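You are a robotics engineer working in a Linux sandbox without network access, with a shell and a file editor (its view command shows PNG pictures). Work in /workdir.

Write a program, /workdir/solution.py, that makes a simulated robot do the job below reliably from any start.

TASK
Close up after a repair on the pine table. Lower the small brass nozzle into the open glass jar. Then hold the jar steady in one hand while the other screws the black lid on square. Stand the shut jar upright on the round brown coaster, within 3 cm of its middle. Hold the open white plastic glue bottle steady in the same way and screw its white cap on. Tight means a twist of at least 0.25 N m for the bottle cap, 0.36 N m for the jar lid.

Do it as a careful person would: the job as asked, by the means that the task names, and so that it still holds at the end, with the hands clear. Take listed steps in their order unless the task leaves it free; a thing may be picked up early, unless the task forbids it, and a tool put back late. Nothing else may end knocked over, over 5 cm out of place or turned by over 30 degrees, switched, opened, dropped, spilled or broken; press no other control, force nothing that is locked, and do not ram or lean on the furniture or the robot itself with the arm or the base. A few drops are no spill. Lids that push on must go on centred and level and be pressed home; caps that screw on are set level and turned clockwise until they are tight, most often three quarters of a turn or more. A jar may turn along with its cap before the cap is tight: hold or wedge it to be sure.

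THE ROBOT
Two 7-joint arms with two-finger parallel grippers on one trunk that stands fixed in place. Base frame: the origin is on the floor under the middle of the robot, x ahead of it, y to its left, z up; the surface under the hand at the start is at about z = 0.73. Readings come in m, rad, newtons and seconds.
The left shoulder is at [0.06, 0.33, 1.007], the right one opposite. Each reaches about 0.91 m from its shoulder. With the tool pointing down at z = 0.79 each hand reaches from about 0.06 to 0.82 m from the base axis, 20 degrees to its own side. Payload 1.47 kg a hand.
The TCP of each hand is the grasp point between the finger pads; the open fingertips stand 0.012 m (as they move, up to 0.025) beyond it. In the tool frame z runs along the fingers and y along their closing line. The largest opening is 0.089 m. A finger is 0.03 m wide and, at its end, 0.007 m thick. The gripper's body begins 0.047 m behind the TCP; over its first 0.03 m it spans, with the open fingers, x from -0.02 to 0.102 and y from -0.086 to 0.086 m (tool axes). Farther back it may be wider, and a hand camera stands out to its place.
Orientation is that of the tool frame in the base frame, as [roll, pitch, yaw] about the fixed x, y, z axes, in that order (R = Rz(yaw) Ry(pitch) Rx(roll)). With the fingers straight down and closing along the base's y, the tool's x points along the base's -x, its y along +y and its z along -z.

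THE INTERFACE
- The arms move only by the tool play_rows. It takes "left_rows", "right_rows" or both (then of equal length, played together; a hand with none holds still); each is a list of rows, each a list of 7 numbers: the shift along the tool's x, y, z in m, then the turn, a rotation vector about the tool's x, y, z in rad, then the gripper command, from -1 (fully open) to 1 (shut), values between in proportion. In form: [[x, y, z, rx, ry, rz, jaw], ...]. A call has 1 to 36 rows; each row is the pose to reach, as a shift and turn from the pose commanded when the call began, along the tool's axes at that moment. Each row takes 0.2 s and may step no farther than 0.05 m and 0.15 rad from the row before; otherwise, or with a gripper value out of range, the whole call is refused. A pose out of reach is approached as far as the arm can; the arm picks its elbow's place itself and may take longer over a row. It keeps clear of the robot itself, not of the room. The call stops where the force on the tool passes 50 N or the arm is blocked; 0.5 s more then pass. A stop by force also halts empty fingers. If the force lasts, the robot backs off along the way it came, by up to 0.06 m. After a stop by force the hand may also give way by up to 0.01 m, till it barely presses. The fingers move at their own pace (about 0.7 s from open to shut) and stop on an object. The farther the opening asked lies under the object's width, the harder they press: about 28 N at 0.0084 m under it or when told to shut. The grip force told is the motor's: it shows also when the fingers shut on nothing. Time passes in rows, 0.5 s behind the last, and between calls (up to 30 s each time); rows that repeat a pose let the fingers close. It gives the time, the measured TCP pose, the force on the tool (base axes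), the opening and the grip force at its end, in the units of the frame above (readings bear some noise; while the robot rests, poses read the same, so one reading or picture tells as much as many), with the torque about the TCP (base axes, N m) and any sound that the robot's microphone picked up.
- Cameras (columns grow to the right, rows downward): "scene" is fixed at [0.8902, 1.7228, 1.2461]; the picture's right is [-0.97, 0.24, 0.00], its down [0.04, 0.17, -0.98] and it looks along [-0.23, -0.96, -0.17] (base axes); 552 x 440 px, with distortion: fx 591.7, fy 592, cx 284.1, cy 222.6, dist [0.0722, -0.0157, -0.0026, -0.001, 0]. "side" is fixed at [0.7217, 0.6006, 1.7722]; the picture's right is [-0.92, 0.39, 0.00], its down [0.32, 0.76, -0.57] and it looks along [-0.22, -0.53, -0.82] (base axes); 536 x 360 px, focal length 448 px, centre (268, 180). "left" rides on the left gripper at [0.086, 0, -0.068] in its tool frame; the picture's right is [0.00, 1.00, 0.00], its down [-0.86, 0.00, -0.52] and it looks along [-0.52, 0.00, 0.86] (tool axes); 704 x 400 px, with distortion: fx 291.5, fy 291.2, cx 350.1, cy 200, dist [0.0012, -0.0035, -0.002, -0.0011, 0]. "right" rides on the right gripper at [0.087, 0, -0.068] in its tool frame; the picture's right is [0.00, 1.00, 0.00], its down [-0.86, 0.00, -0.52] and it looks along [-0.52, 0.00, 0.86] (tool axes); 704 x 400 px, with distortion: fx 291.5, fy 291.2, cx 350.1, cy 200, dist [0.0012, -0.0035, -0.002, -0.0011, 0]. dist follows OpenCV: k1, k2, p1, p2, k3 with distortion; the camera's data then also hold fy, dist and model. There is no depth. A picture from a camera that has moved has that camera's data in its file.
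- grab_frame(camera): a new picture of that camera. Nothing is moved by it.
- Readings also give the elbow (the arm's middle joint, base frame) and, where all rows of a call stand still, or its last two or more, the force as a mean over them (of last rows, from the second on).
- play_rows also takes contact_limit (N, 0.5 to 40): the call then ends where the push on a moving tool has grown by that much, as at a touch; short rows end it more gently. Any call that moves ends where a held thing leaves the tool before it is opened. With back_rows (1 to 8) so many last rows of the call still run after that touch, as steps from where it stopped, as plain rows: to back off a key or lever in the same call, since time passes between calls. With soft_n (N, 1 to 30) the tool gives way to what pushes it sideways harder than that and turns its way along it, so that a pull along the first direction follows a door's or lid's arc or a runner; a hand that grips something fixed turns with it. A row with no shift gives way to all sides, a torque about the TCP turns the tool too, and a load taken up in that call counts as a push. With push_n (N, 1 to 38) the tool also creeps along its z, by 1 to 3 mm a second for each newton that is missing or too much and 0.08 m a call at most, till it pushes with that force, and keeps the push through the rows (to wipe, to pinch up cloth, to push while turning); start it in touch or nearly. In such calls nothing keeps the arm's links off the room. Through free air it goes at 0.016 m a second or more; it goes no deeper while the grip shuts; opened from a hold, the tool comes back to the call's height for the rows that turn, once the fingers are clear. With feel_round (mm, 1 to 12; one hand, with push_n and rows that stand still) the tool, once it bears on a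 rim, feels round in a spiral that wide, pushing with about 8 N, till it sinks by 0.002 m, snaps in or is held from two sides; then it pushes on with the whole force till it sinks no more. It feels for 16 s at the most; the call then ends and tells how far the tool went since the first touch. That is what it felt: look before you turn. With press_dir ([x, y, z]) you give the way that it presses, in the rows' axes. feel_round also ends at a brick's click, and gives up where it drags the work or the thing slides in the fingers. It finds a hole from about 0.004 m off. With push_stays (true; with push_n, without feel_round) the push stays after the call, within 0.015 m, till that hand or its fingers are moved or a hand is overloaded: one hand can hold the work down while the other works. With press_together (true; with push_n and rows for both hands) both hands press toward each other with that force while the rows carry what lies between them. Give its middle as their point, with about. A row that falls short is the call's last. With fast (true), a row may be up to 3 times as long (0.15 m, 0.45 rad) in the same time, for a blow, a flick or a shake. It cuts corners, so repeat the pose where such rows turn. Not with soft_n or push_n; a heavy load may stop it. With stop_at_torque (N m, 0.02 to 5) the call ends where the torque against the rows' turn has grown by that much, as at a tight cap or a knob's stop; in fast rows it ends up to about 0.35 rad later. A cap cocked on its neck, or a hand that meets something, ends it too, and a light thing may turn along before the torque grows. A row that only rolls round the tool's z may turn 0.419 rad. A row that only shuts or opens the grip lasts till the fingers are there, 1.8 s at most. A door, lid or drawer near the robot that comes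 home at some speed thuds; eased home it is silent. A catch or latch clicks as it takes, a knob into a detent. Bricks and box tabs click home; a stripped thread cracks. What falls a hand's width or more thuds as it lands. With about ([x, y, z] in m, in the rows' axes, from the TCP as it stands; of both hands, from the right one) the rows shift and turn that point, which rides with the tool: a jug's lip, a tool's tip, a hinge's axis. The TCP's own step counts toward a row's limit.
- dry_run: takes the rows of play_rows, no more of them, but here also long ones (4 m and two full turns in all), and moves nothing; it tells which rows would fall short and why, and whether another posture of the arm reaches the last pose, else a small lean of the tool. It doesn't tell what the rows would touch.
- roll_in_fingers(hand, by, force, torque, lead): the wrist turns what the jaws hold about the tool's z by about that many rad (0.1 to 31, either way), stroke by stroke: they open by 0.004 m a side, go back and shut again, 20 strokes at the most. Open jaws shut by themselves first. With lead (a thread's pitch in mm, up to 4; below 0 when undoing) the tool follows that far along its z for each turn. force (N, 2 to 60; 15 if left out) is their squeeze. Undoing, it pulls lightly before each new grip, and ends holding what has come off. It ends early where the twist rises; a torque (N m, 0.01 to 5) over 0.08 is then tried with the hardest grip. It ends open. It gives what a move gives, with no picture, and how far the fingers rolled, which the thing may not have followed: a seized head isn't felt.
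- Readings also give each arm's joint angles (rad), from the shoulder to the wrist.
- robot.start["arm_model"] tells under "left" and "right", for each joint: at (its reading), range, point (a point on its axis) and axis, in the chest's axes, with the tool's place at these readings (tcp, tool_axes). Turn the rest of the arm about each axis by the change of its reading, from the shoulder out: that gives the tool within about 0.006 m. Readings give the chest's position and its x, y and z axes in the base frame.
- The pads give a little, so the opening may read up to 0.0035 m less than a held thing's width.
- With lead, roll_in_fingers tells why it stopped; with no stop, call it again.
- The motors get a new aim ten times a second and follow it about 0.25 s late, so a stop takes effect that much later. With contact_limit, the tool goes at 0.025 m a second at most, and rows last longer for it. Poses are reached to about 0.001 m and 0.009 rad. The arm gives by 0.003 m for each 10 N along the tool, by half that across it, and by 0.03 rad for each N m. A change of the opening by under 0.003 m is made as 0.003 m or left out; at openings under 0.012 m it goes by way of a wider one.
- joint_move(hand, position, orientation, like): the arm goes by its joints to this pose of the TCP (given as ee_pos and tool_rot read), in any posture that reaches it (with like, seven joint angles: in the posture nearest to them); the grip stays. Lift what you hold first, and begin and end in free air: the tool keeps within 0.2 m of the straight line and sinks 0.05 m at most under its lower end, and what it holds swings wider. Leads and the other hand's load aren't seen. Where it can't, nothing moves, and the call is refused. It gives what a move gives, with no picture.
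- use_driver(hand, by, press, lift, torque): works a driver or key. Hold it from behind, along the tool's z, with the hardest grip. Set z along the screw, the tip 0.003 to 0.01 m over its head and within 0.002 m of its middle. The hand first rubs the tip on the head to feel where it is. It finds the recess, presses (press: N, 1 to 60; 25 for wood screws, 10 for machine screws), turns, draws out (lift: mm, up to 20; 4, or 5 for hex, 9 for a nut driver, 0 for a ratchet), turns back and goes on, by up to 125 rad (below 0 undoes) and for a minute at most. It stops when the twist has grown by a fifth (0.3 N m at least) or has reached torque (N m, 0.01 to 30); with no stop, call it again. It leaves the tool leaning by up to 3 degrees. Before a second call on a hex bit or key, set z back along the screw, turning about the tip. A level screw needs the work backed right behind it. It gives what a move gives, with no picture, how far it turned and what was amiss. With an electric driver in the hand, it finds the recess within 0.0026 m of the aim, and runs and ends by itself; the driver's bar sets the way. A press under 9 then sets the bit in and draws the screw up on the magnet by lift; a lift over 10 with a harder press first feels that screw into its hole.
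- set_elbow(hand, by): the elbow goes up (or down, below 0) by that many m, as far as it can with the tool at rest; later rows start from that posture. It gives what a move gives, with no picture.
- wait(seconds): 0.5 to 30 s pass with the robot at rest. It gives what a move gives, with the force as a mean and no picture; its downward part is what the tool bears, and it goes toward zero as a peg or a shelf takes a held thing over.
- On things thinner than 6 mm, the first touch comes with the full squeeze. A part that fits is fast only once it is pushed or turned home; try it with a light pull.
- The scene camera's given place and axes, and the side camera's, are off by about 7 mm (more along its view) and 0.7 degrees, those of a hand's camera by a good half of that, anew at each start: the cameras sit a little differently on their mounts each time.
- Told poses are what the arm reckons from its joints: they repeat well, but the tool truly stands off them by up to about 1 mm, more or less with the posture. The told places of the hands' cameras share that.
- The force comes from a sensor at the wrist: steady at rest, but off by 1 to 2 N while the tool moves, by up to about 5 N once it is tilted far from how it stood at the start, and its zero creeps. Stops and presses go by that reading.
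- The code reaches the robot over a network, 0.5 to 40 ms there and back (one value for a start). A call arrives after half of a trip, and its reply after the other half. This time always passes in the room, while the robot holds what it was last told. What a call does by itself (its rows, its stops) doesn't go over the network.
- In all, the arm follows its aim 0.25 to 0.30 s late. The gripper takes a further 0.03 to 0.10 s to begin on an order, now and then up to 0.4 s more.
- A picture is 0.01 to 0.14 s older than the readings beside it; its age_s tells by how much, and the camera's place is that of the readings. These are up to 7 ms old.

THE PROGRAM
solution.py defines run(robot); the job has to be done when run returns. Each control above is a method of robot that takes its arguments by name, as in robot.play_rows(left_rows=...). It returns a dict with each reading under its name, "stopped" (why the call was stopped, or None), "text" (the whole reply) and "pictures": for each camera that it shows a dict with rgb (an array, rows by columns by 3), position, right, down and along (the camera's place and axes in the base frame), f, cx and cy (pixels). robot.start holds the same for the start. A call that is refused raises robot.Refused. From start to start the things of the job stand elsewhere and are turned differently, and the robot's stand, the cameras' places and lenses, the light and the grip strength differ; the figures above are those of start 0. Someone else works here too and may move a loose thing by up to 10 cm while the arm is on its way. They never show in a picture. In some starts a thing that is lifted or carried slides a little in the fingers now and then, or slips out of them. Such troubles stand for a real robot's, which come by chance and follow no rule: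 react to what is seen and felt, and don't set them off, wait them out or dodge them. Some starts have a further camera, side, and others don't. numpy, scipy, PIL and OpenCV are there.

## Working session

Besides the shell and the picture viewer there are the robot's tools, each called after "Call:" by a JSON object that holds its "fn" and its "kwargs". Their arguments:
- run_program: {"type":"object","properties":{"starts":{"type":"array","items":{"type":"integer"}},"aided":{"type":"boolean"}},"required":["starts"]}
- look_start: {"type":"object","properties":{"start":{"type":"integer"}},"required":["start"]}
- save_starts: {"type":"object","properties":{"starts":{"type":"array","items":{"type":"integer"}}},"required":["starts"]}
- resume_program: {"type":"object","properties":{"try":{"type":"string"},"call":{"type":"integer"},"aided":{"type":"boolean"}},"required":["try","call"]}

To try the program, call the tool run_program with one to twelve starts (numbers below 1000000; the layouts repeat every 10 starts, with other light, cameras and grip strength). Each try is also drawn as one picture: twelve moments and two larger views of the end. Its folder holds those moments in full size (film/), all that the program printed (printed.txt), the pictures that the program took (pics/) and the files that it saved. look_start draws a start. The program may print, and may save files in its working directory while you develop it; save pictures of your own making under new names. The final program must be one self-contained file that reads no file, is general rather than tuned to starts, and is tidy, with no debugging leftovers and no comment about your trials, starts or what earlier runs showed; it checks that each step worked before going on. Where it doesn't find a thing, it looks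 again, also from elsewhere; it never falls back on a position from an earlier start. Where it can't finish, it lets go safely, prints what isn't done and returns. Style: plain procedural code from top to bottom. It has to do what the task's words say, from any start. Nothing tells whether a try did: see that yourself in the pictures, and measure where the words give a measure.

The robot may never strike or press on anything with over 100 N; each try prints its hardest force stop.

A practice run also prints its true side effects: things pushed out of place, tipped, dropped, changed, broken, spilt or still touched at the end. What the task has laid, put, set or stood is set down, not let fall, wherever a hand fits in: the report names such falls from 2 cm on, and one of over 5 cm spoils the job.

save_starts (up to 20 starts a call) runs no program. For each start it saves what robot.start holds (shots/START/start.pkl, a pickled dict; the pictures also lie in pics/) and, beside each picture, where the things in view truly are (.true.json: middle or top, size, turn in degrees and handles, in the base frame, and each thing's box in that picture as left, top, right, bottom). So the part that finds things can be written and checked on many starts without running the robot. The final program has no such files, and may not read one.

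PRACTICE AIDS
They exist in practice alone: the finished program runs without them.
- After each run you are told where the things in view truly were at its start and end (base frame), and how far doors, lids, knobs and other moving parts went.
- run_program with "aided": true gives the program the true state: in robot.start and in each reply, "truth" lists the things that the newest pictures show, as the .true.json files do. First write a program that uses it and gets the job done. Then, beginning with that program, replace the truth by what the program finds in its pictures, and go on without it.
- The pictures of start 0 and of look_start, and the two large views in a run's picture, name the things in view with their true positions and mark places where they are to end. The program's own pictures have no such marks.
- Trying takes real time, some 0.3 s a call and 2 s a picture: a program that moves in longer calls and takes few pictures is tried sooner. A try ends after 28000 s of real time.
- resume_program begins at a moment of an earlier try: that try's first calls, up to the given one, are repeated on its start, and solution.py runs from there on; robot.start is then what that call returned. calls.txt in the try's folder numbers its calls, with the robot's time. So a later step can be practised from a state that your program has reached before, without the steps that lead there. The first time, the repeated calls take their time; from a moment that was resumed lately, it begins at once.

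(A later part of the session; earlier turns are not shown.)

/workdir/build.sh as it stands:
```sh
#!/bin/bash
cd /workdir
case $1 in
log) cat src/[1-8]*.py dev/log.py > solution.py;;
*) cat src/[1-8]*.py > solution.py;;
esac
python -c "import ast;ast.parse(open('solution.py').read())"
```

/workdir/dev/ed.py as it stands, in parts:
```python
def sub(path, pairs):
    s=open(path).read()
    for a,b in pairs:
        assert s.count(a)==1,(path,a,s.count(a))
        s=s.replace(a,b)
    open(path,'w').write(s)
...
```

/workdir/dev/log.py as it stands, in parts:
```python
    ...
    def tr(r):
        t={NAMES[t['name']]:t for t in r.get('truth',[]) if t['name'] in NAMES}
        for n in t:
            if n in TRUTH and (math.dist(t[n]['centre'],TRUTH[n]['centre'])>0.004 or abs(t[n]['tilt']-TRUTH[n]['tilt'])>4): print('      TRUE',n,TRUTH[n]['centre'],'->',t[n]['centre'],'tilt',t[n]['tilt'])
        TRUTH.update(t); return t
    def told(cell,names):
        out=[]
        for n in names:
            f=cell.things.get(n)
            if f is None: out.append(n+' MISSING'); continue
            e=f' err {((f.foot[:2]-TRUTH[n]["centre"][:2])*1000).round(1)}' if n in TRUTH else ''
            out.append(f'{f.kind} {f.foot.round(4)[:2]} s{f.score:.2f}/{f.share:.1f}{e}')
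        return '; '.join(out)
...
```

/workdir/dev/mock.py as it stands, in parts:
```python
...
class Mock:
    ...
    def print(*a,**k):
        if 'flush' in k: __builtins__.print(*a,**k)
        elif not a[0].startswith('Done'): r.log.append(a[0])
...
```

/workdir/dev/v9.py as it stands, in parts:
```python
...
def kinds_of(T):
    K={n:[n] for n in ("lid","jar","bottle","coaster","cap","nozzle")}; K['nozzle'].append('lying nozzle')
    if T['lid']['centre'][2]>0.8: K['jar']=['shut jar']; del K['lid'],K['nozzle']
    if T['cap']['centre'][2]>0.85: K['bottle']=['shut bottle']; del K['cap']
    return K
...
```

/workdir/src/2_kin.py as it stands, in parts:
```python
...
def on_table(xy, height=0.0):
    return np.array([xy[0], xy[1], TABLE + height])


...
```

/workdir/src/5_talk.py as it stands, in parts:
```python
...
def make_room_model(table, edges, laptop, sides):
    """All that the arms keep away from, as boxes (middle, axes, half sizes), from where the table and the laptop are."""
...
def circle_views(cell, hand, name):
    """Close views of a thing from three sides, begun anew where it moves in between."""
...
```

```bash
cd /workdir; for f in log.py mkexp.py v9.py mock.py mockeyes.py ed.py l.sh; do echo "#### $f"; cat dev/$f; done
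```

```text
#### log.py


def _wrap():
    import pickle, time
    NAMES={'spray nozzle':'nozzle','jar of fittings':'jar','coaster':'coaster','wood glue bottle':'bottle','bottle cap':'cap','jar lid':'lid'}
    SHOTS=[]; TRUTH={}; TAG=['']
    g=globals(); depth=[0]
    def tr(r):
        t={NAMES[t['name']]:t for t in r.get('truth',[]) if t['name'] in NAMES}
        for n in t:
            if n in TRUTH and (math.dist(t[n]['centre'],TRUTH[n]['centre'])>0.004 or abs(t[n]['tilt']-TRUTH[n]['tilt'])>4): print('      TRUE',n,TRUTH[n]['centre'],'->',t[n]['centre'],'tilt',t[n]['tilt'])
        TRUTH.update(t); return t
    def told(cell,names):
        out=[]
        for n in names:
            f=cell.things.get(n)
            if f is None: out.append(n+' MISSING'); continue
            e=f' err {((f.foot[:2]-TRUTH[n]["centre"][:2])*1000).round(1)}' if n in TRUTH else ''
            out.append(f'{f.kind} {f.foot.round(4)[:2]} s{f.score:.2f}/{f.share:.1f}{e}')
        return '; '.join(out)
    def take_view(cell,camera):
        r=cell.robot.grab_frame(camera=camera); seen=list(tr(r))
        SHOTS.append(dict(tag=TAG[0],cam=camera,pic=r['pictures'][camera],truth=dict(TRUTH),seen=seen,held=dict(cell.held),loads=dict(cell.loads),error=cell.eyes[camera].error.copy(),room=vars(cell.room),
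                          things={n:dict(vars(t)) for n,t in cell.things.items()},state={k:v for k,v in cell.now.items() if k not in('pictures','truth','arm_model','text')}))
        return make_view(cell,camera,r['pictures'][camera])
    g['take_view']=take_view
    def wrap(name):
        f=g[name]
        def w(cell,*a,**k):
            tag=' '.join(str(x) if isinstance(x,str) else getattr(x,'__name__','') for x in a).strip()
            t=time.process_time(); depth[0]+=1
            if name in('survey','look_at'): TAG[0]=a[1] if a else name
            before={n:t.foot for n,t in cell.things.items()}
            try:
                r=f(cell,*a,**k)
                return r
            except Setback as e:
                r='!!'; raise
            finally:
                depth[0]-=1; h=next((x for x in a if isinstance(x,str) and x in HANDS),None) or next((x.hand for x in a if hasattr(x,'hand')),None); n=cell.now
                x=locals().get('r'); x=round(float(x),4) if isinstance(x,(float,np.floating)) else x if isinstance(x,(str,bool)) else len(x) if isinstance(x,list) else 'None' if x is None and name=='look_at' else ''
                more=f" p={n[h+'_ee_pos']} F={n[h+'_contact_force']} Tz={n[h+'_ft_torque'][2]} o={n[h+'_opening']} {(n['stopped'] or '')[:70]}" if h else ''
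                if name=='look_at': more=f' #{len(SHOTS)-1} '+told(cell,[a[1]]+[m for m in before if m!=a[1] and math.dist(before[m],cell.things[m].foot)>0])
                if name=='sort_out': more=f' #{len(SHOTS)-1} '+told(cell,cell.kinds)
                if name=='calibrate': more=f' {(cell.eyes[h].error*1000).round(1)} '+told(cell,cell.kinds)
                if name=='find_room': more=f' table {cell.room.table[0].round(3)[:2]} laptop {cell.room.laptop[0].round(3)[:2]}'
                print(f"[{n['time']:.0f}] {' '*depth[0]}{name} {tag} -> {x} cpu {time.process_time()-t:.1f}{more}")
        w.__name__=name; g[name]=w
    for n in 'find_room survey sort_out look_at look_around calibrate reach grasp take set_down set_on regrip screw back_out touch_down squeeze let_go hold_options shifting_options nozzle_options put_aside'.split(): wrap(n)
    p=g['play']
    def play(cell,hand,steps,**o):
        q0=joints_of(cell,hand); r=p(cell,hand,steps,**o); last=np.array(steps[-1],float)
        if abs(last[5])>0.04 or 'push_n' in o:
            print(f"[{r['time']:.0f}]      turn {last[5]:.2f} {o} z={r[hand+'_ee_pos'][2]} yaw={r[hand+'_tool_rot'][2]} F={r[hand+'_contact_force']} T={r[hand+'_ft_torque']} To={r[OTHER[hand]+'_ft_torque'][2]} {(r['stopped'] or '')[:80]}")
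        odd={k:v for k,v in r.items() if 'heard' in k or 'reach' in k or 'short' in k or 'felt' in k or 'feel' in k or 'sound' in k}
        if odd: print('      ',odd)
        if 'feel_round' in o: print('      FEEL',[l for l in r['text'].split(chr(10)) if 'first touch' in l or l.startswith('stopped')])
        return r
    g['play']=play
    pt=g['pass_through']
    def pass_through(cell,hand,route):
        for q in route:
            q0=joints_of(cell,hand); t=cell.now['time']
            try: ok=pt(cell,hand,[q])
            except Setback: print(f"[{cell.now['time']:.0f}]   JM SETBACK",hand,'to',cell.now[hand+'_ee_pos'],cell.now['stopped']); raise
            if not ok:
                print('   JM FAIL',hand,'from',q0.round(3).tolist(),'to',q.round(3).tolist(),'got',cell.now[hand+'_joint angles'],'other',cell.now[OTHER[hand]+'_joint angles'],'gap',clearance(cell,hand,between(q0,q)).min().round(3)); return False
            off=np.abs(joints_of(cell,hand)-q).max(); dt=cell.now['time']-t
            print(f"[{cell.now['time']:.0f}]        jm {hand} move {np.abs(q-q0).max():.2f} off {off:.2f} dt {dt:.1f} p={cell.now[hand+'_ee_pos']}",*( ['from',q0.round(3).tolist(),'to',q.round(3).tolist(),'got',cell.now[hand+'_joint angles']] if off>0.1 else []))
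        return True
    g['pass_through']=pass_through
    run0=g['run']
    def run(robot):
        import io,sys
        out=sys.stdout; buf=sys.stdout=io.StringIO(); tr(robot.start)
        try: run0(robot)
        finally:
            pickle.dump(SHOTS,open('shots.pkl','wb')); sys.stdout=out; open('log.txt','w').write(buf.getvalue())
            print('\n'.join(l[:200] for l in buf.getvalue().split('\n') if l.startswith(('Setback','Not done')) or ' screw ' in l[:16] or 'FEEL' in l))
    g['run']=run
_wrap()
#### mkexp.py
"""python dev/mkexp.py body.py : solution.py = src + log + a cell for resumed tries + body"""
import sys,glob,pickle
sys.path.insert(0,'/workdir/dev')
from common import load
S=load(0)
keep={k:S[k] for k in ('arm_model','chest position','left_joint angles','right_joint angles')}
src=''.join(open(f).read() for f in sorted(glob.glob('/workdir/src/[1-8]*.py')))
src+=f'''

START0={keep!r}
def resumed_cell(robot,table,laptop,errors=None):
    now=dict(robot.start); robot.start.update({{k:v for k,v in START0.items()}})
    cell=SimpleNamespace(robot=robot,now=now,random=np.random.default_rng(1),arms={{h:make_arm(START0,h) for h in HANDS}},
        grips={{h:0.0 if now[h+'_gripper_force']>10 else now[h+'_opening'] for h in HANDS}},loads=dict.fromkeys(HANDS,NO_LOAD),held=dict.fromkeys(HANDS),parked=dict.fromkeys(HANDS),
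        calibrated=list(HANDS),things={{}},done=set(),kinds={{n:[n] for n in ("lid","bottle","jar","coaster","cap","nozzle")}})
    cell.kinds["nozzle"].append("lying nozzle"); cell.steps=[1]
    cell.eyes={{h:SimpleNamespace(place=np.array([.086,0,-.068]),view=np.array([-.516,0,.857]),error=np.array(errors[h])/1000 if errors else np.zeros(6)) for h in HANDS}}
    cell.room=make_room_model(on_table(table),np.eye(3),on_table(laptop),np.eye(3))
    return cell
'''
open('/workdir/solution.py','w').write(src+open(sys.argv[1]).read()+open('/workdir/dev/log.py').read())
#### v9.py
"""surveys of all logged runs: score and error of each thing, and the best false find"""
from v0 import *
LAP={0:(.705,-.037),3:(.605,-.087),5:(.605,-.037),7:(.705,-.037),9:(.705,-.087)}
def runs(): return [os.path.basename(os.path.dirname(f)).replace('_start','s') for f in sorted(glob.glob('/workdir/runs/*/shots.pkl')) if int(os.path.basename(os.path.dirname(f))[:3])>=13 and os.path.getsize(f)>5e6]
def true_room(run):
    lap=np.array(LAP.get(int(run.split('s')[1])%10,(.655,-.037))); return make_room_model(on_table(lap+(-.055,.02)),np.eye(3),on_table(lap),np.eye(3))
def groups(run,most=4):
    S=shots(run); out=[]; k=0
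    while k<len(S)-2:
        if all(S[k+j]['tag']=='survey' for j in range(3)) and [S[k+j]['cam'] for j in range(3)]==['left','right','right']: out.append(k); k+=3
        else: k+=1
    keep=[];last=None
    for k in out:
        sig=np.array([S[k+2]['truth'][n]['centre'] for n in sorted(S[k+2]['truth'])])
        if last is None or last.shape!=sig.shape or np.abs(last-sig).max()>0.01: keep.append(k)
        last=sig
    return keep
def kinds_of(T):
    K={n:[n] for n in ("lid","jar","bottle","coaster","cap","nozzle")}; K['nozzle'].append('lying nozzle')
    if T['lid']['centre'][2]>0.8: K['jar']=['shut jar']; del K['lid'],K['nozzle']
    if T['cap']['centre'][2]>0.85: K['bottle']=['shut bottle']; del K['cap']
    return K
def survey_check(only=None,which=None):
    for run in which or runs():
        for k in groups(run):
            cs=[case(f'{run}:{k+j}') for j in range(3)]; cell=cs[2][0]; views=[c[1] for c in cs]; T=cs[2][2]['truth']; cell.room=true_room(run); cell.kinds=kinds_of(T); cell.things={}
            line=f'{run}:{k:<3}'; t=time.time()
            for n,kinds in cell.kinds.items():
                if only and n not in only:
                    cell.things[n]=SimpleNamespace(kind=kinds[0],foot=on_table(T[n]['centre']),turn=0); continue
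                f=find(cell,views,kinds,cell.room.table[0],0.45); e=math.dist(f.foot[:2],T[n]['centre'][:2])*1000
                fp=footing; globals()['footing']=0
                import v0; v0.footing=lambda c,p:np.where(np.linalg.norm(p[...,:2]-T[n]['centre'][:2],axis=-1)<(0.11 if n=='coaster' else 0.05),-1,fp(c,p))
                g=find(cell,views,kinds,cell.room.table[0],0.45); v0.footing=fp; globals()['footing']=fp
                line+=f" | {f.kind} {f.score:.2f}/{f.share:.1f} e{e:.0f}{'' if is_sure(f) else ' UNSURE'} (false {g.score:.2f}{'!' if is_sure(g) else ''})"
                if is_sure(f): cell.things[n]=f
            print(line,f'{time.time()-t:.0f}s',flush=True)
if __name__=='__main__': exec(sys.argv[1])
#### mock.py
"""Kinematic mock: python dev/mock.py first last [jitter]"""
import sys,time,glob,traceback; sys.path.insert(0,'/workdir/dev')
from common import load,truth
for f in sorted(glob.glob('/workdir/src/[1-8]*.py')): exec(compile(open(f).read(),f,'exec'))
exec(compile(open('/workdir/dev/mockeyes.py').read(),'mockeyes','exec'))
np.set_printoptions(precision=3,suppress=True,linewidth=200)
LAP={0:(.705,-.037),1:(.655,-.037),2:(.655,-.037),3:(.605,-.087),4:(.655,-.037),5:(.605,-.037),6:(.655,-.037),7:(.705,-.037),8:(.655,-.037),9:(.705,-.087)}
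class Mock:
    class Refused(Exception): pass
    def __init__(s,i,jitter):
        s.start=load(i%20); s.lap=LAP[i%10]; T={**truth(i%10),**truth(i%10+10)}
        s.feet={n:on_table(T[n]['centre']) for n in ('jar','bottle','lid','cap','nozzle','coaster')}
        s.room=make_room_model(np.array([s.lap[0]-0.055,s.lap[1]+0.02]),0,np.array(s.lap),0)
        rng=np.random.default_rng(i); s.moved=None; s.lying=rng.uniform(0,6.3) if i>=100 else None
        for n in rng.permutation(list(s.feet))[:jitter]:
            for _ in range(200):
                a=rng.uniform(0,6.3); p=s.feet[n]+rng.uniform(.05,.1)*np.array([math.cos(a),math.sin(a),0])
                if footing(s,p)>SHAPES[n][0][0]+0.005 and all(math.dist(p,f)>SHAPES[n][0][0]+SHAPES[m][0][0]+0.02 for m,f in s.feet.items() if m!=n): s.feet[n]=p; s.moved=(s.moved or [])+[(str(n),p[:2])]; break
        s.arms={h:make_arm(s.start,h) for h in HANDS}; s.q={h:np.array(s.start[h+'_joint angles']) for h in HANDS}
        s.open={h:0.0888 for h in HANDS}; s.grab={h:None for h in HANDS}; s.t=0; s.calls=0; s.pics=0; s.turned={'lid':0,'cap':0}; s.tz={h:0 for h in HANDS}; s.log=[]
    def pose(s,h):
        (p,),(R,),_=forward(s.arms[h],s.q[h]); return p,R
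    def reply(s,stopped=None):
        s.calls+=1; r=dict(stopped=stopped,time=s.t)
        for h in HANDS:
            p,R=s.pose(h); r.update({h+'_ee_pos':p.tolist(),h+'_tool_rot':Rotation.from_matrix(R).as_euler('xyz').tolist(),h+'_joint angles':s.q[h].tolist(),h+'_opening':s.open[h],
              h+'_gripper_force':28 if s.grab[h] else 0,h+'_ft_torque':[0,0,s.tz[h]],h+'_contact_force':[0,0,0]})
        return r
    def carry(s,h):
        if s.grab[h]:
            n,off=s.grab[h]; p,R=s.pose(h); new=p+R@off
            if n=='jar':
                for m in ('lid','nozzle'):
                    if math.dist(s.feet[m][:2],s.feet[n][:2])<0.01: s.feet[m]=s.feet[m]+new-s.feet[n]
            s.feet[n]=new
    def floor(s,n):
        f=s.feet[n]; d=lambda m: math.dist(f[:2],s.feet[m][:2])
        if n=='jar' and d('coaster')<0.05: return TABLE+0.008
        if n=='lid' and d('jar')<0.01: return TABLE+0.089
        if n=='cap' and d('bottle')<0.01: return TABLE+0.129
        return TABLE
    def joint_move(s,hand,position,orientation,like):
        q,ok=inverse(s.arms[hand],np.array(position),Rotation.from_euler('xyz',orientation).as_matrix(),np.array(like))
        s.t+=1+np.abs(q[0]-s.q[hand]).max(); s.q[hand]=q[0]; s.carry(hand); return s.reply()
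    def play_rows(s,left_rows=None,right_rows=None,contact_limit=None,stop_at_torque=None,push_n=None,feel_round=None):
        h='left' if left_rows else 'right'; rows=np.array(left_rows or right_rows); p,R=s.pose(h); stopped=None
        d=np.diff(np.vstack([np.zeros(7),rows]),axis=0)
        assert len(rows)<=36 and np.linalg.norm(d[:,:3],axis=1).max()<=0.05 and np.linalg.norm(d[:,3:6],axis=1).max()<=0.15,rows
        s.t+=0.5+max(0.2*len(rows),np.linalg.norm(rows[-1,:3])/0.025 if contact_limit else 0)
        w=(1-rows[-1,6])/2*0.089; row=rows[-1].copy()
        if s.grab[h] and w>s.open[h]:
            n=s.grab[h][0]; s.grab[h]=None; s.tz[h]=0
            if s.feet[n][2]-s.floor(n)>0.003 and n!='nozzle': s.log.append(f'{n} fell')
            s.feet[n][2]=s.floor(n)
        if not s.grab[h]:
            if w<s.open[h]:
                for n in (('jar','bottle') if abs(R[2,2])<0.8 and p[2]>TABLE+0.05 else ())+('lid','cap','nozzle'):
                    tip=p+R[:,2]*0.01; f=s.feet[n]
                    if math.dist(tip[:2],f[:2])<0.025 and f[2]<tip[2]<f[2]+SHAPES[n][-1][1]+0.022 and w<WIDTHS[n]<s.open[h]: s.grab[h]=(n,(f-p)@R); w=WIDTHS[n]; break
            s.open[h]=w
        if s.grab[h] and s.grab[h][0] in s.turned and row[5]>0.01 and s.floor(s.grab[h][0])>TABLE:
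            n=s.grab[h][0]
            if stop_at_torque and s.turned[n]+row[5]>4.6: row[5]=max(0.02,4.6-s.turned[n]); stopped='torque'
            s.turned[n]+=row[5]; s.tz[h]=max(0.04,1.4*(s.turned[n]-4.45))
        goal=p+R@row[:3]
        if s.grab[h] and goal[2]<p[2]:
            n=s.grab[h][0]; sink=s.floor(n)-(s.feet[n][2]+goal[2]-p[2])
            if sink>0: goal[2]+=sink; stopped='contact' if contact_limit else None
        track,good=follow(s.arms[h],s.q[h],goal[None],(R@Rotation.from_rotvec(row[3:6]).as_matrix())[None])
        if not good[0,-1]: s.log.append('follow failed')
        s.q[h]=track[0,-1]; s.carry(h); return s.reply(stopped)
if __name__=='__main__':
    a,b=int(sys.argv[1]),int(sys.argv[2]); jitter=int(sys.argv[3]) if len(sys.argv)>3 else 0
    _carry=shift
    def shift(cell,name,*x,**k):
        cell.robot.log.append('carry '+name); return _carry(cell,name,*x,**k)
    _screw=screw
    def screw(cell,name,turn):
        R=pose_of(cell,OTHER[turn.hand])[1]
        cell.robot.log.append(f'{name}: {turn.hand} screws, stroke {turn.stroke:.2f}, hold heading {math.degrees(math.atan2(R[1,2],R[0,2])):.0f}'); return _screw(cell,name,turn)
    def print(*a,**k):
        if 'flush' in k: __builtins__.print(*a,**k)
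        elif not a[0].startswith('Done'): r.log.append(a[0])
    for i in range(a,b+1):
        r=Mock(i,jitter); t=time.time()
        try: run(r); end='end'
        except Setback as e: end='SETBACK '+str(e)+' @'+' '.join(f.name for f in traceback.extract_tb(e.__traceback__)[2:])
        ok=math.dist(r.feet['jar'][:2],r.feet['coaster'][:2])<0.03 and min(r.turned.values())>4.6 and math.dist(r.feet['nozzle'][:2],r.feet['jar'][:2])<0.02
        print(i,'OK ' if ok else 'BAD',end,f'sim {r.t:.0f}s calls {r.calls} pics {r.pics} cpu {time.time()-t:.0f}s',r.log,r.moved or '',flush=True)
#### mockeyes.py
def make_room_model(table_xy,table_turn,laptop_xy,laptop_turn):
    T,L=turn_z(table_turn),turn_z(laptop_turn); t,l=on_table(table_xy),on_table(laptop_xy); I=np.eye(3)
    laptop=(l,L,np.array([.13,.185,.019]))
    return SimpleNamespace(table=(t,T,np.array([.365,.45,0])),laptop=laptop,boxes=[(t+T@(0,-.45-.014-.5,0),T,np.array([2,.5,2])),(t+T@(.3+.5,0,0),T,np.array([.5,2,2])),laptop,
      (l+L@(.157,0,.135),L@Rotation.from_rotvec([0,0.23,0]).as_matrix(),np.array([.008,.185,.135])),
      (t+T@(.405,.43,0),T,np.array([.2,.25,.45])),
      (np.array([-0.04,0,0.64]),I,np.array([.2,.45,.1])),(np.array([-0.06,0,1.2]),I,np.array([.12,.09,.6]))])
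def find_room(cell): cell.room=cell.robot.room
def survey(cell):
    for n in cell.loose:
        if n not in cell.held.values():
            cell.things[n]=SimpleNamespace(foot=cell.robot.feet[n]+cell.random.normal(0,.002,3)*(1,1,0),shape=cell.things[n].shape if n in cell.things else SHAPES[n],heading=cell.robot.lying if n=="nozzle" else None)
def look_at(cell,hand,name):
    cell.robot.pics+=1; cell.things[name].foot=cell.robot.feet[name].copy()
#### ed.py
def sub(path, pairs):
    s=open(path).read()
    for a,b in pairs:
        assert s.count(a)==1,(path,a,s.count(a))
        s=s.replace(a,b)
    open(path,'w').write(s)
def block(path,start,end,new):
    s=open(path).read(); i=s.index(start); j=s.index(end,i) if end else len(s)
    open(path,'w').write(s[:i]+new+s[j:])
#### l.sh
#!/bin/bash
grep -v " jm " /workdir/runs/$1/log.txt | grep -v "${2:-      turn\|let_go\|back_out\|squeeze\|touch_down\|regrip\|reach \|survey }" | cut -c1-${3:-300}
```

```bash
cd /workdir; cat > dev/mockeyes.py <<'EOF'
def make_view(cell,camera,picture): return SimpleNamespace(camera=camera)
def take_view(cell,camera):
    cell.robot.pics+=1; return SimpleNamespace(camera=camera)
def find_room(cell,views): cell.room=cell.robot.room
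def find(cell,views,kinds,centre,reach):
    r=cell.robot; n=kinds[0].split()[-1]; f=r.feet[n].copy(); kind=kinds[0]
    if n=='nozzle': kind='lying nozzle' if r.lying is not None else 'nozzle'
    hidden=n=='nozzle' and math.dist(f[:2],r.feet['jar'][:2])<0.025
    ok=math.dist(f[:2],centre[:2])<reach*1.42 and not hidden
    if len(views)>1: f=f+cell.random.normal(0,.002,3)*(1,1,0)
    f[2]=centre[2]
    return SimpleNamespace(kind=kind,foot=f,turn=r.lying if kind=='lying nozzle' else 0,score=0.9 if ok else 0,share=1.0)
def calibrate(cell,hand,far):
    circle_views(cell,hand,'jar'); cell.calibrated.append(hand)
def look_into_jar(cell): return math.dist(cell.robot.feet['nozzle'][:2],cell.robot.feet['jar'][:2])<0.025
EOF
python - <<'EOF'
import sys; sys.path.insert(0,'dev')
from ed import *
sub('dev/mock.py',[("make_room_model(np.array([s.lap[0]-0.055,s.lap[1]+0.02]),0,np.array(s.lap),0)","make_room_model(on_table([s.lap[0]-0.055,s.lap[1]+0.02]),np.eye(3),on_table(s.lap),np.eye(3))"),
("not a[0].startswith('Done')","not a[0].startswith('Next')"),
])
sub('dev/log.py',[("told(cell,cell.kinds)\n                if name=='calibrate'","told(cell,kinds_of(cell))\n                if name=='calibrate'"),
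("'+told(cell,cell.kinds)","'+told(cell,kinds_of(cell))"),
("nozzle_options put_aside'","nozzle_options put_aside fetch_options look_into_jar make_room rearrange take_off'"),
("if name in('survey','look_at'): TAG[0]=a[1] if a else name","if name in('survey','look_at','look_into_jar'): TAG[0]=a[1] if a else name"),
("""        out=sys.stdout; buf=sys.stdout=io.StringIO(); tr(robot.start)
""","""        out=sys.stdout; buf=sys.stdout=io.StringIO(); tr(robot.start)
        class Spy:
            def __getattr__(s,k): return getattr(real,k)
            def joint_move(s,**k):
                try: return real.joint_move(**k)
                except real.Refused as e: print('   REFUSED',e); raise
        real=robot; robot=Spy()
"""),
])
sub('dev/mkexp.py',[("""done=set(),kinds={{n:[n] for n in ("lid","bottle","jar","coaster","cap","nozzle")}})
    cell.kinds["nozzle"].append("lying nozzle"); cell.steps=[1]""","""done=set(),shut={{}},levels={{}})
    cell.steps=[1]""")])
sub('dev/v9.py',[("def kinds_of(T):","def kinds_from(T):"),("cell.kinds=kinds_of(T)","cell.kinds=kinds_from(T)")])
EOF
cat dev/v0.py; (time python dev/mock.py 0 4) 2>&1 > /tmp/m1.txt & (time python dev/mock.py 5 9) > /tmp/m2.txt 2>&1; wait; cat /tmp/m1.txt /tmp/m2.txt
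```

```text
import sys,time,glob,pickle,os; sys.path.insert(0,'/workdir/dev')
from common import load,truth
for f in sorted(glob.glob('/workdir/src/[1-8]*.py')): exec(compile(open(f).read(),f,'exec'))
np.set_printoptions(precision=4,suppress=True,linewidth=200)
S0=load(0); ARMS={h:make_arm(S0,h) for h in HANDS}; _SH={}
def shots(run):
    if run not in _SH: _SH[run]=pickle.load(open(glob.glob('/workdir/runs/'+(run.replace('s','_start') if 's' in run else run+'_*')+'/shots.pkl')[0],'rb'))
    return _SH[run]
def case(tag):
    run,k=tag.split(':')[:2]; s=shots(run)[int(k)]
    cell=SimpleNamespace(now=s['state'],arms=ARMS,loads=s['loads'],eyes={h:SimpleNamespace(error=s['error']) for h in HANDS},room=SimpleNamespace(**s['room']),things={n:SimpleNamespace(**t) for n,t in s['things'].items()})
    return cell,make_view(cell,s['cam'],s['pic']),s
def sheet(t,n,sc=1):
    t=list(t)
    while len(t)%n: t.append(t[0]*0)
    im=np.vstack([np.hstack(t[k:k+n]) for k in range(0,len(t),n)]); cv2.imwrite('/workdir/dev/a.png',cv2.resize(im,None,fx=sc,fy=sc,interpolation=cv2.INTER_AREA))
def show(tags,n=4,size=400,kind=None,zoom=1,gamma=0.7,reach=0.016):
    t=[]
    for tag in tags:
        cell,v,s=case(tag); name=(tag.split(':')+[s['tag']])[2]; kd=kind or (cell.things[name].kind if name in cell.things else name)
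        c=on_table(s['truth'][name]['centre']) if name in s['truth'] else cell.things[name].foot
        if name in cell.things: c[2]=cell.things[name].foot[2]
        f=find(cell,[v],[kd],c,reach); v=uncluttered(v,kd)
        top=f.foot+{'bottle':.11}.get(name,level_of(kd))*UP; u,w,z=pixels(v,top); h=291/z*{'coaster':.09,'nozzle':.035,'cap':.035,'bottle':.06}.get(name,.05)/zoom; H=size/2; sc=H/h
        lens=np.array([[v.focal[0],0,v.middle[0]],[0,v.focal[1],v.middle[1]],[0,0,1]]); rgb=cv2.undistort(s['pic']['rgb'],lens,np.array(s['pic']['dist'],float))[:,:,::-1].copy()
        rgb=((rgb/255.)**gamma*255).astype('u1'); m=np.isnan(v.planes[0]); rgb[m]=rgb[m]//2+(40,0,40)
        im=cv2.warpAffine(rgb,np.array([[sc,0,H-sc*u],[0,sc,H-sc*w]]),(size,size),flags=cv2.INTER_CUBIC)
        for part in EDGES[kd]:
            p,_=outline(part,f.turn,f.foot+part.points.mean(0)-v.place)
            for a,b,d in zip(*pixels(v,f.foot+p)): cv2.circle(im,(int(round(H+sc*(a-u))),int(round(H+sc*(b-w)))),1,(0,255,0),-1)
        cv2.putText(im,f'{tag} {f.score:.2f} {f.share:.2f} {((f.foot-c)[:2]*1000).round(1)}',(4,14),0,.45,(0,255,255),1); t.append(im)
    sheet(t,n)
if __name__=='__main__' and len(sys.argv)>1: exec(sys.argv[1])

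real	4m48.761s
user	4m10.260s
sys	0m28.685s
0 OK  end sim 365s calls 204 pics 38 cpu 75s ['jar: left screws, stroke 1.15, hold heading 135', 'carry jar', 'bottle: left screws, stroke 2.10, hold heading 0', 'Setback: no clear way was found for the right arm.'] 
1 OK  end sim 353s calls 198 pics 37 cpu 59s ['jar: left screws, stroke 1.34, hold heading 135', 'carry jar', 'bottle: left screws, stroke 2.10, hold heading 15'] 
2 OK  end sim 351s calls 197 pics 37 cpu 36s ['jar: left screws, stroke 1.72, hold heading 165', 'carry jar', 'bottle: right screws, stroke 2.10, hold heading -135'] 
3 OK  end sim 336s calls 189 pics 37 cpu 38s ['jar: right screws, stroke 1.34, hold heading -120', 'carry jar', 'bottle: right screws, stroke 2.10, hold heading -90'] 
4 OK  end sim 367s calls 204 pics 37 cpu 79s ['jar: right screws, stroke 1.34, hold heading -120', 'carry jar', 'bottle: left screws, stroke 2.10, hold heading 135'] 
5 OK  end sim 355s calls 206 pics 37 cpu 74s ['jar: left screws, stroke 1.15, hold heading 120', 'carry jar', 'bottle: left screws, stroke 2.10, hold heading 30'] 
6 OK  end sim 358s calls 202 pics 37 cpu 47s ['jar: left screws, stroke 1.15, hold heading 105', 'carry jar', 'bottle: left screws, stroke 2.10, hold heading 120'] 
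7 OK  end sim 371s calls 199 pics 37 cpu 58s ['jar: right screws, stroke 1.91, hold heading -15', 'carry jar', 'bottle: left screws, stroke 2.10, hold heading 105'] 
8 OK  end sim 353s calls 201 pics 37 cpu 76s ['jar: right screws, stroke 1.53, hold heading -105', 'carry jar', 'bottle: left screws, stroke 2.10, hold heading 135'] 
9 OK  end sim 356s calls 200 pics 37 cpu 54s ['jar: left screws, stroke 1.34, hold heading -150', 'carry jar', 'bottle: left screws, stroke 2.10, hold heading 105'] 

real	5m11.858s
user	4m21.819s
sys	0m39.306s
```

```bash
cd /workdir; export OMP_NUM_THREADS=1 OPENBLAS_NUM_THREADS=1; (cd dev; python v9.py "survey_check()" > /tmp/sc.txt 2>&1; cd ..;  python dev/mock.py 100 119 > /tmp/m_ly.txt 2>&1) &
(python dev/mock.py 20 49 2 > /tmp/m_j.txt 2>&1) &
sleep 1; ./build.sh log
```

```text
(no output)
```

Call:
{"fn": "run_program", "kwargs": {"starts": [4,5,6,8,0,1], "aided": true}}

```text
start 4: the program ran to its end; ended at 1738 s after 737 calls; force stops 0; side effects: none; picture: runs/022_start4/film.png
truly, at the start (base frame, m): spray nozzle middle [0.265, -0.21, 0.751], turned 150.0 degrees; jar of fittings middle [0.439, -0.212, 0.779], turned 108.0 degrees; coaster middle [0.82, -0.385, 0.734], turned 165.0 degrees; wood glue bottle middle [0.268, 0.131, 0.799], turned -12.0 degrees; jar lid middle [0.305, 0.0, 0.737], turned -90.0 degrees; bottle cap middle [0.305, 0.2, 0.738], turned -90.0 degrees; laptop space bar middle [0.627, 0.002, 0.747], slid to -0.0 (shut 0.0, open 0.002); laptop x key middle [0.645, 0.069, 0.747], slid to -0.0 (shut 0.0, open 0.002); laptop c key middle [0.645, 0.05, 0.747], slid to -0.0 (shut 0.0, open 0.002); laptop z key middle [0.645, 0.088, 0.747], slid to -0.0 (shut 0.0, open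 0.002); laptop v key middle [0.646, 0.031, 0.747], slid to -0.0 (shut 0.0, open 0.002); laptop b key middle [0.646, 0.012, 0.747], slid to -0.0 (shut 0.0, open 0.002); laptop n key middle [0.646, -0.007, 0.747], slid to -0.0 (shut 0.0, open 0.002); laptop m key middle [0.647, -0.026, 0.747], slid to -0.0 (shut 0.0, open 0.002); laptop d key middle [0.664, 0.055, 0.747], slid to -0.0 (shut 0.0, open 0.002); laptop s key middle [0.664, 0.074, 0.747], slid to -0.0 (shut 0.0, open 0.002)
truly, at the end (base frame, m): spray nozzle middle [0.818, -0.386, 0.763], turned -144.0 degrees; jar of fittings middle [0.822, -0.385, 0.787], turned 180.0 degrees; coaster middle [0.82, -0.385, 0.734], turned 165.0 degrees; wood glue bottle middle [0.277, 0.132, 0.799], turned -11.0 degrees; bottle cap middle [0.277, 0.132, 0.864], turned 39.0 degrees
truly, parts that move: laptop space bar slides from 0 (shut) to 2 (open) mm: -0 at the start, -0 to -0 on the way, -0 at the end; laptop x key slides from 0 (shut) to 2 (open) mm: -0 at the start, -0 to -0 on the way, -0 at the end; laptop c key slides from 0 (shut) to 2 (open) mm: -0 at the start, -0 to -0 on the way, -0 at the end; laptop z key slides from 0 (shut) to 2 (open) mm: -0 at the start, -0 to -0 on the way, -0 at the end; laptop v key slides from 0 (shut) to 2 (open) mm: -0 at the start, -0 to -0 on the way, -0 at the end; laptop b key slides from 0 (shut) to 2 (open) mm: -0 at the start, -0 to -0 on the way, -0 at the end; laptop n key slides from 0 (shut) to 2 (open) mm: -0 at the start, -0 to -0 on the way, -0 at the end; laptop m key slides from 0 (shut) to 2 (open) mm: -0 at the start, -0 to -0 on the way, -0 at the end
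Next: screw the lid on the jar.
[311] screw jar ->  cpu 0.3 p=[0.4402, -0.2112, 0.842] F=[-1.9, 2.9, 0.3] Tz=0.51 o=0.0553 
Next: screw the cap on the bottle.
Setback: the bottle was found somewhere else at every look.
Next: screw the cap on the bottle.
Setback: the bottle was found somewhere else at every look.
Next: screw the cap on the bottle.
Setback: the bottle was found somewhere else at every look.
Next: screw the cap on the bottle.
Next: screw the cap on the bottle.
      FEEL ['the right tool went since the first touch: [-0.0006, 0.0011, -0.0094]', 'stopped in row 8 (right hand): it sank and bears again, or is held from two sides; the commanded pose is now the m
[1374] screw bottle -> !! cpu 0.2 p=[0.267, 0.1368, 0.8837] F=[-0.3, -0.3, -0.2] Tz=0.02 o=0.0469 
Setback: the right hand stayed 0.004 m short of its aim (no stop was told).
Next: screw the cap on the bottle.
Setback: the bottle was found somewhere else at every look.
Next: screw the cap on the bottle.
Setback: the bottle was found somewhere else at every look.
Next: screw the cap on the bottle.
[1692] screw bottle ->  cpu 0.1 p=[0.2767, 0.1343, 0.885] F=[-0.1, -0.7, -0.6] Tz=0.39 o=0.0367

start 5: the program ran to its end; ended at 523 s after 305 calls; force stops 0; side effects: none; picture: runs/022_start5/film.png
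truly, at the start (base frame, m): spray nozzle middle [0.381, -0.231, 0.751], turned -125.0 degrees; jar of fittings middle [0.373, -0.065, 0.779], turned 120.0 degrees; coaster middle [0.691, -0.341, 0.734], turned 9.0 degrees; wood glue bottle middle [0.395, 0.233, 0.799], turned 119.0 degrees; jar lid middle [0.29, 0.149, 0.737], turned -90.0 degrees; laptop z key middle [0.595, 0.088, 0.747], slid to -0.0 (shut 0.0, open 0.002); bottle cap middle [0.29, 0.349, 0.738], turned -90.0 degrees; laptop x key middle [0.595, 0.069, 0.747], slid to -0.0 (shut 0.0, open 0.002); laptop a key middle [0.614, 0.093, 0.747], slid to -0.0 (shut 0.0, open 0.002); laptop c key middle [0.595, 0.05, 0.747], slid to -0.0 (shut 0.0, open 0.002); laptop s key middle [0.614, 0.074, 0.747], slid to -0.0 (shut 0.0, open 0.002); laptop q key middle [0.633, 0.099, 0.747], slid to -0.0 (shut 0.0, open 0.002); laptop d key middle [0.614, 0.055, 0.747], slid to -0.0 (shut 0.0, open 0.002); laptop v key middle [0.596, 0.031, 0.747], slid to -0.0 (shut 0.0, open 0.002); laptop w key middle [0.633, 0.08, 0.747], slid to -0.0 (shut 0.0, open 0.002); laptop slash key middle [0.598, -0.083, 0.747], slid to -0.0 (shut 0.0, open 0.002)
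truly, at the end (base frame, m): spray nozzle middle [0.687, -0.341, 0.763], turned -91.0 degrees; jar of fittings middle [0.688, -0.342, 0.787], turned 134.0 degrees; coaster middle [0.691, -0.341, 0.734], turned 9.0 degrees; wood glue bottle middle [0.394, 0.233, 0.799], turned 119.0 degrees; bottle cap middle [0.394, 0.233, 0.864], turned -2.0 degrees; jar lid middle [0.688, -0.342, 0.832], turned 24.0 degrees
truly, parts that move: laptop z key slides from 0 (shut) to 2 (open) mm: -0 at the start, -0 to -0 on the way, -0 at the end; laptop x key slides from 0 (shut) to 2 (open) mm: -0 at the start, -0 to -0 on the way, -0 at the end; laptop a key slides from 0 (shut) to 2 (open) mm: -0 at the start, -0 to -0 on the way, -0 at the end; laptop c key slides from 0 (shut) to 2 (open) mm: -0 at the start, -0 to -0 on the way, -0 at the end; laptop s key slides from 0 (shut) to 2 (open) mm: -0 at the start, -0 to -0 on the way, -0 at the end; laptop q key slides from 0 (shut) to 2 (open) mm: -0 at the start, -0 to -0 on the way, -0 at the end; laptop d key slides from 0 (shut) to 2 (open) mm: -0 at the start, -0 to -0 on the way, -0 at the end; laptop v key slides from 0 (shut) to 2 (open) mm: -0 at the start, -0 to -0 on the way, -0 at the end
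Next: screw the lid on the jar.
[252] screw jar ->  cpu 0.2 p=[0.3748, -0.0641, 0.8429] F=[0.2, 0.4, 3.3] Tz=0.49 o=0.0549 
Next: screw the cap on the bottle.
      FEEL ['the left tool went since the first touch: [-0.0001, -0.0011, -0.0095]', 'stopped in row 8 (left hand): it sank and bears again, or is held from two sides; the commanded pose is now the me
[488] screw bottle ->  cpu 0.1 p=[0.3955, 0.2328, 0.8847] F=[0.3, 0.5, 0.5] Tz=0.35 o=0.0367

start 6: the program ran to its end; ended at 575 s after 332 calls; force stops 0; side effects: none; picture: runs/022_start6/film.png
truly, at the start (base frame, m): spray nozzle middle [0.328, 0.042, 0.751], turned 119.0 degrees; jar of fittings middle [0.436, -0.122, 0.779], turned -67.0 degrees; coaster middle [0.753, -0.354, 0.734], turned 88.0 degrees; wood glue bottle middle [0.415, 0.183, 0.799], turned -25.0 degrees; jar lid middle [0.34, 0.153, 0.737], turned -90.0 degrees; bottle cap middle [0.34, 0.353, 0.738], turned -90.0 degrees; laptop z key middle [0.645, 0.088, 0.747], slid to -0.0 (shut 0.0, open 0.002); laptop x key middle [0.645, 0.069, 0.747], slid to -0.0 (shut 0.0, open 0.002); laptop c key middle [0.645, 0.05, 0.747], slid to -0.0 (shut 0.0, open 0.002); laptop a key middle [0.664, 0.093, 0.747], slid to -0.0 (shut 0.0, open 0.002); laptop s key middle [0.664, 0.074, 0.747], slid to -0.0 (shut 0.0, open 0.002); laptop v key middle [0.646, 0.031, 0.747], slid to -0.0 (shut 0.0, open 0.002); laptop space bar middle [0.627, 0.003, 0.747], slid to -0.0 (shut 0.0, open 0.002); laptop d key middle [0.664, 0.055, 0.747], slid to -0.0 (shut 0.0, open 0.002); laptop q key middle [0.683, 0.099, 0.747], slid to -0.0 (shut 0.0, open 0.002); laptop b key middle [0.646, 0.012, 0.747], slid to -0.0 (shut 0.0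, open 0.002)
truly, at the end (base frame, m): spray nozzle middle [0.757, -0.347, 0.75], turned 138.0 degrees; jar of fittings middle [0.755, -0.356, 0.787], turned -49.0 degrees; coaster middle [0.753, -0.354, 0.734], turned 88.0 degrees; wood glue bottle middle [0.415, 0.184, 0.799], turned -26.0 degrees; bottle cap middle [0.415, 0.184, 0.864], turned 37.0 degrees; jar lid middle [0.755, -0.356, 0.832], turned -4.0 degrees
truly, parts that move: laptop z key slides from 0 (shut) to 2 (open) mm: -0 at the start, -0 to -0 on the way, -0 at the end; laptop x key slides from 0 (shut) to 2 (open) mm: -0 at the start, -0 to -0 on the way, -0 at the end; laptop c key slides from 0 (shut) to 2 (open) mm: -0 at the start, -0 to -0 on the way, -0 at the end; laptop a key slides from 0 (shut) to 2 (open) mm: -0 at the start, -0 to -0 on the way, -0 at the end; laptop s key slides from 0 (shut) to 2 (open) mm: -0 at the start, -0 to -0 on the way, -0 at the end; laptop v key slides from 0 (shut) to 2 (open) mm: -0 at the start, -0 to -0 on the way, -0 at the end; laptop space bar slides from 0 (shut) to 2 (open) mm: -0 at the start, -0 to -0 on the way, -0 at the end; laptop d key slides from 0 (shut) to 2 (open) mm: -0 at the start, -0 to -0 on the way, -0 at the end
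Next: screw the lid on the jar.
      FEEL ['the left tool went since the first touch: [0.0002, 0.0021, -0.0085]', 'stopped in row 8 (left hand): it sank and bears again, or is held from two sides; the commanded pose is now the meas
[256] screw jar ->  cpu 0.1 p=[0.437, -0.1205, 0.8425] F=[-1.2, 0.7, 0.7] Tz=0.52 o=0.0559 
Setback: the jar slipped out of the right hand.
Setback: the right arm was stopped on its way (stopped (right hand): the arm was blocked (forearm on something outside); the commanded pose is now the measured one).
Next: screw the cap on the bottle.
[537] screw bottle ->  cpu 0.1 p=[0.4152, 0.184, 0.8853] F=[0.1, -0.1, 0.1] Tz=0.37 o=0.0364

start 8: the program ran to its end; ended at 2162 s after 848 calls; force stops 0; side effects: none; picture: runs/022_start8/film.png
truly, at the start (base frame, m): spray nozzle middle [0.423, -0.016, 0.751], turned 171.0 degrees; jar of fittings middle [0.462, -0.211, 0.779], turned -42.0 degrees; coaster middle [0.824, -0.292, 0.734], turned -83.0 degrees; wood glue bottle middle [0.271, 0.102, 0.799], turned -138.0 degrees; bottle cap middle [0.311, 0.2, 0.738], turned -90.0 degrees; jar lid middle [0.311, 0.0, 0.737], turned -90.0 degrees; laptop z key middle [0.645, 0.088, 0.747], slid to -0.0 (shut 0.0, open 0.002); laptop space bar middle [0.627, 0.002, 0.747], slid to -0.0 (shut 0.0, open 0.002); laptop x key middle [0.645, 0.069, 0.747], slid to -0.0 (shut 0.0, open 0.002); laptop c key middle [0.645, 0.05, 0.747], slid to -0.0 (shut 0.0, open 0.002); laptop v key middle [0.646, 0.031, 0.747], slid to -0.0 (shut 0.0, open 0.002); laptop b key middle [0.646, 0.012, 0.747], slid to -0.0 (shut 0.0, open 0.002); laptop a key middle [0.664, 0.093, 0.747], slid to -0.0 (shut 0.0, open 0.002); laptop s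 key middle [0.664, 0.074, 0.747], slid to -0.0 (shut 0.0, open 0.002); laptop n key middle [0.646, -0.007, 0.747], slid to -0.0 (shut 0.0, open 0.002); laptop d key middle [0.664, 0.055, 0.747], slid to -0.0 (shut 0.0, open 0.002)
truly, at the end (base frame, m): spray nozzle middle [0.822, -0.298, 0.763], turned -165.0 degrees; jar of fittings middle [0.824, -0.294, 0.787], turned 3.0 degrees; coaster middle [0.824, -0.292, 0.734], turned -83.0 degrees; wood glue bottle middle [0.271, 0.102, 0.799], turned -138.0 degrees; bottle cap middle [0.311, 0.2, 0.738], turned -90.0 degrees
truly, parts that move: laptop z key slides from 0 (shut) to 2 (open) mm: -0 at the start, -0 to -0 on the way, -0 at the end; laptop space bar slides from 0 (shut) to 2 (open) mm: -0 at the start, -0 to -0 on the way, -0 at the end; laptop x key slides from 0 (shut) to 2 (open) mm: -0 at the start, -0 to -0 on the way, -0 at the end; laptop c key slides from 0 (shut) to 2 (open) mm: -0 at the start, -0 to -0 on the way, -0 at the end; laptop v key slides from 0 (shut) to 2 (open) mm: -0 at the start, -0 to -0 on the way, -0 at the end; laptop b key slides from 0 (shut) to 2 (open) mm: -0 at the start, -0 to -0 on the way, -0 at the end; laptop a key slides from 0 (shut) to 2 (open) mm: -0 at the start, -0 to -0 on the way, -0 at the end; laptop s key slides from 0 (shut) to 2 (open) mm: -0 at the start, -0 to -0 on the way, -0 at the end
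Next: screw the lid on the jar.
Setback: the lid cannot be fetched.
Next: screw the lid on the jar.
[355] screw jar ->  cpu 0.2 p=[0.4602, -0.2125, 0.8422] F=[-2.9, 0.8, 0.3] Tz=0.52 o=0.0552 
Next: screw the cap on the bottle.
Setback: the bottle was found somewhere else at every look.
Next: screw the cap on the bottle.
Setback: the bottle was found somewhere else at every look.
Next: screw the cap on the bottle.
Setback: the right arm was stopped on its way (stopped (right hand): the arm was blocked (forearm on something outside); the commanded pose is now the measured one).
Next: screw the cap on the bottle.
Setback: the bottle was found somewhere else at every look.
Next: screw the cap on the bottle.
Setback: the bottle was found somewhere else at every look.
Next: screw the cap on the bottle.
Setback: the bottle was found somewhere else at every look.
Next: screw the cap on the bottle.
Setback: the bottle was found somewhere else at every look.
Next: screw the cap on the bottle.
Setback: the bottle was found somewhere else at every look.
Next: screw the cap on the bottle.
Setback: the bottle was found somewhere else at every look.
Next: screw the cap on the bottle.
Setback: the bottle was found somewhere else at every look.
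Setback: the right arm was stopped on its way (stopped (right hand): the arm was blocked (forearm on something outside); the commanded pose is now the measured one).
Next: screw the cap on the bottle.
Setback: the bottle was found somewhere else at every look.
Not done: screw the cap on the bottle.

start 0: the program ran to its end; ended at 526 s after 297 calls; force stops 0; side effects: none; picture: runs/022_start0/film.png
truly, at the start (base frame, m): spray nozzle middle [0.31, -0.048, 0.751], turned -103.0 degrees; jar of fittings middle [0.447, 0.036, 0.779], turned 4.0 degrees; coaster middle [0.877, -0.316, 0.734], turned 12.0 degrees; wood glue bottle middle [0.653, 0.221, 0.799], turned -136.0 degrees; bottle cap middle [0.39, 0.359, 0.738], turned -90.0 degrees; jar lid middle [0.39, 0.159, 0.737], turned -90.0 degrees
truly, at the end (base frame, m): spray nozzle middle [0.886, -0.315, 0.763], turned 119.0 degrees; jar of fittings middle [0.885, -0.317, 0.787], turned -89.0 degrees; coaster middle [0.877, -0.316, 0.734], turned 12.0 degrees; wood glue bottle middle [0.654, 0.219, 0.799], turned -137.0 degrees
truly, parts that move: laptop z key slides from 0 (shut) to 2 (open) mm: -0 at the start, -0 to -0 on the way, -0 at the end; laptop x key slides from 0 (shut) to 2 (open) mm: -0 at the start, -0 to -0 on the way, -0 at the end; laptop c key slides from 0 (shut) to 2 (open) mm: -0 at the start, -0 to -0 on the way, -0 at the end; laptop a key slides from 0 (shut) to 2 (open) mm: -0 at the start, -0 to -0 on the way, -0 at the end; laptop s key slides from 0 (shut) to 2 (open) mm: -0 at the start, -0 to -0 on the way, -0 at the end; laptop v key slides from 0 (shut) to 2 (open) mm: -0 at the start, -0 to -0 on the way, -0 at the end; laptop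 space bar slides from 0 (shut) to 2 (open) mm: -0 at the start, -0 to -0 on the way, -0 at the end; laptop d key slides from 0 (shut) to 2 (open) mm: -0 at the start, -0 to -0 on the way, -0 at the end
Next: screw the lid on the jar.
[240] screw jar ->  cpu 0.1 p=[0.4479, 0.0378, 0.842] F=[0.2, 0.5, 0.3] Tz=0.48 o=0.056 
Next: screw the cap on the bottle.
      FEEL ['the left tool went since the first touch: [0.0013, 0.0022, -0.0093]', 'stopped in row 8 (left hand): it sank and bears again, or is held from two sides; the commanded pose is now the meas
[478] screw bottle ->  cpu 0.1 p=[0.6556, 0.2207, 0.8845] F=[0.1, -0.4, -0.6] Tz=0.35 o=0.0364

start 1: the program ran to its end; ended at 616 s after 344 calls; force stops 0; side effects: none; picture: runs/022_start1/film.png
truly, at the start (base frame, m): spray nozzle middle [0.336, -0.254, 0.751], turned 76.0 degrees; jar of fittings middle [0.402, -0.032, 0.779], turned -110.0 degrees; coaster middle [0.684, -0.351, 0.734], turned -49.0 degrees; wood glue bottle middle [0.592, 0.23, 0.799], turned 42.0 degrees; laptop slash key middle [0.648, -0.083, 0.747], slid to -0.0 (shut 0.0, open 0.002); jar lid middle [0.34, 0.109, 0.737], turned -90.0 degrees; laptop stop key middle [0.647, -0.064, 0.747], slid to -0.0 (shut 0.0, open 0.002); laptop enter key middle [0.667, -0.109, 0.747], slid to -0.0 (shut 0.0, open 0.002); laptop comma key middle [0.647, -0.045, 0.747], slid to -0.0 (shut 0.0, open 0.002); laptop semicolon key middle [0.667, -0.078, 0.747], slid to -0.0 (shut 0.0, open 0.002); laptop m key middle [0.647, -0.026, 0.747], slid to -0.0 (shut 0.0, open 0.002); laptop l key middle [0.666, -0.059, 0.747], slid to -0.0 (shut 0.0, open 0.002); laptop space bar middle [0.627, 0.002, 0.747], slid to -0.0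 (shut 0.0, open 0.002); laptop k key middle [0.666, -0.04, 0.747], slid to -0.0 (shut 0.0, open 0.002); laptop middle [0.655, -0.037, 0.738], turned -89.0 degrees; laptop n key middle [0.646, -0.007, 0.747], slid to -0.0 (shut 0.0, open 0.002)
truly, at the end (base frame, m): spray nozzle middle [0.685, -0.352, 0.763], turned 150.0 degrees; jar of fittings middle [0.687, -0.352, 0.787], turned -80.0 degrees; coaster middle [0.684, -0.351, 0.734], turned -49.0 degrees; wood glue bottle middle [0.592, 0.23, 0.799], turned 42.0 degrees; bottle cap middle [0.592, 0.23, 0.864], turned 17.0 degrees; jar lid middle [0.687, -0.352, 0.832], turned 40.0 degrees
truly, parts that move: laptop slash key slides from 0 (shut) to 2 (open) mm: -0 at the start, -0 to -0 on the way, -0 at the end; laptop stop key slides from 0 (shut) to 2 (open) mm: -0 at the start, -0 to -0 on the way, -0 at the end; laptop enter key slides from 0 (shut) to 2 (open) mm: -0 at the start, -0 to -0 on the way, -0 at the end; laptop comma key slides from 0 (shut) to 2 (open) mm: -0 at the start, -0 to -0 on the way, -0 at the end; laptop semicolon key slides from 0 (shut) to 2 (open) mm: -0 at the start, -0 to -0 on the way, -0 at the end; laptop m key slides from 0 (shut) to 2 (open) mm: -0 at the start, -0 to -0 on the way, -0 at the end; laptop l key slides from 0 (shut) to 2 (open) mm: -0 at the start, -0 to -0 on the way, -0 at the end; laptop space bar slides from 0 (shut) to 2 (open) mm: -0 at the start, -0 to -0 on the way, -0 at the end
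Next: screw the lid on the jar.
      FEEL ['the left tool went since the first touch: [-0.0006, 0.0017, -0.0082]', 'stopped in row 8 (left hand): it sank and bears again, or is held from two sides; the commanded pose is now the mea
[250] screw jar ->  cpu 0.1 p=[0.4019, -0.0296, 0.8423] F=[0.1, 0.4, 0.7] Tz=0.53 o=0.0556 
Next: screw the cap on the bottle.
Next: screw the cap on the bottle.
[568] screw bottle ->  cpu 0.1 p=[0.5918, 0.2287, 0.8851] F=[0.1, -0.2, -0.2] Tz=0.39 o=0.0367
```

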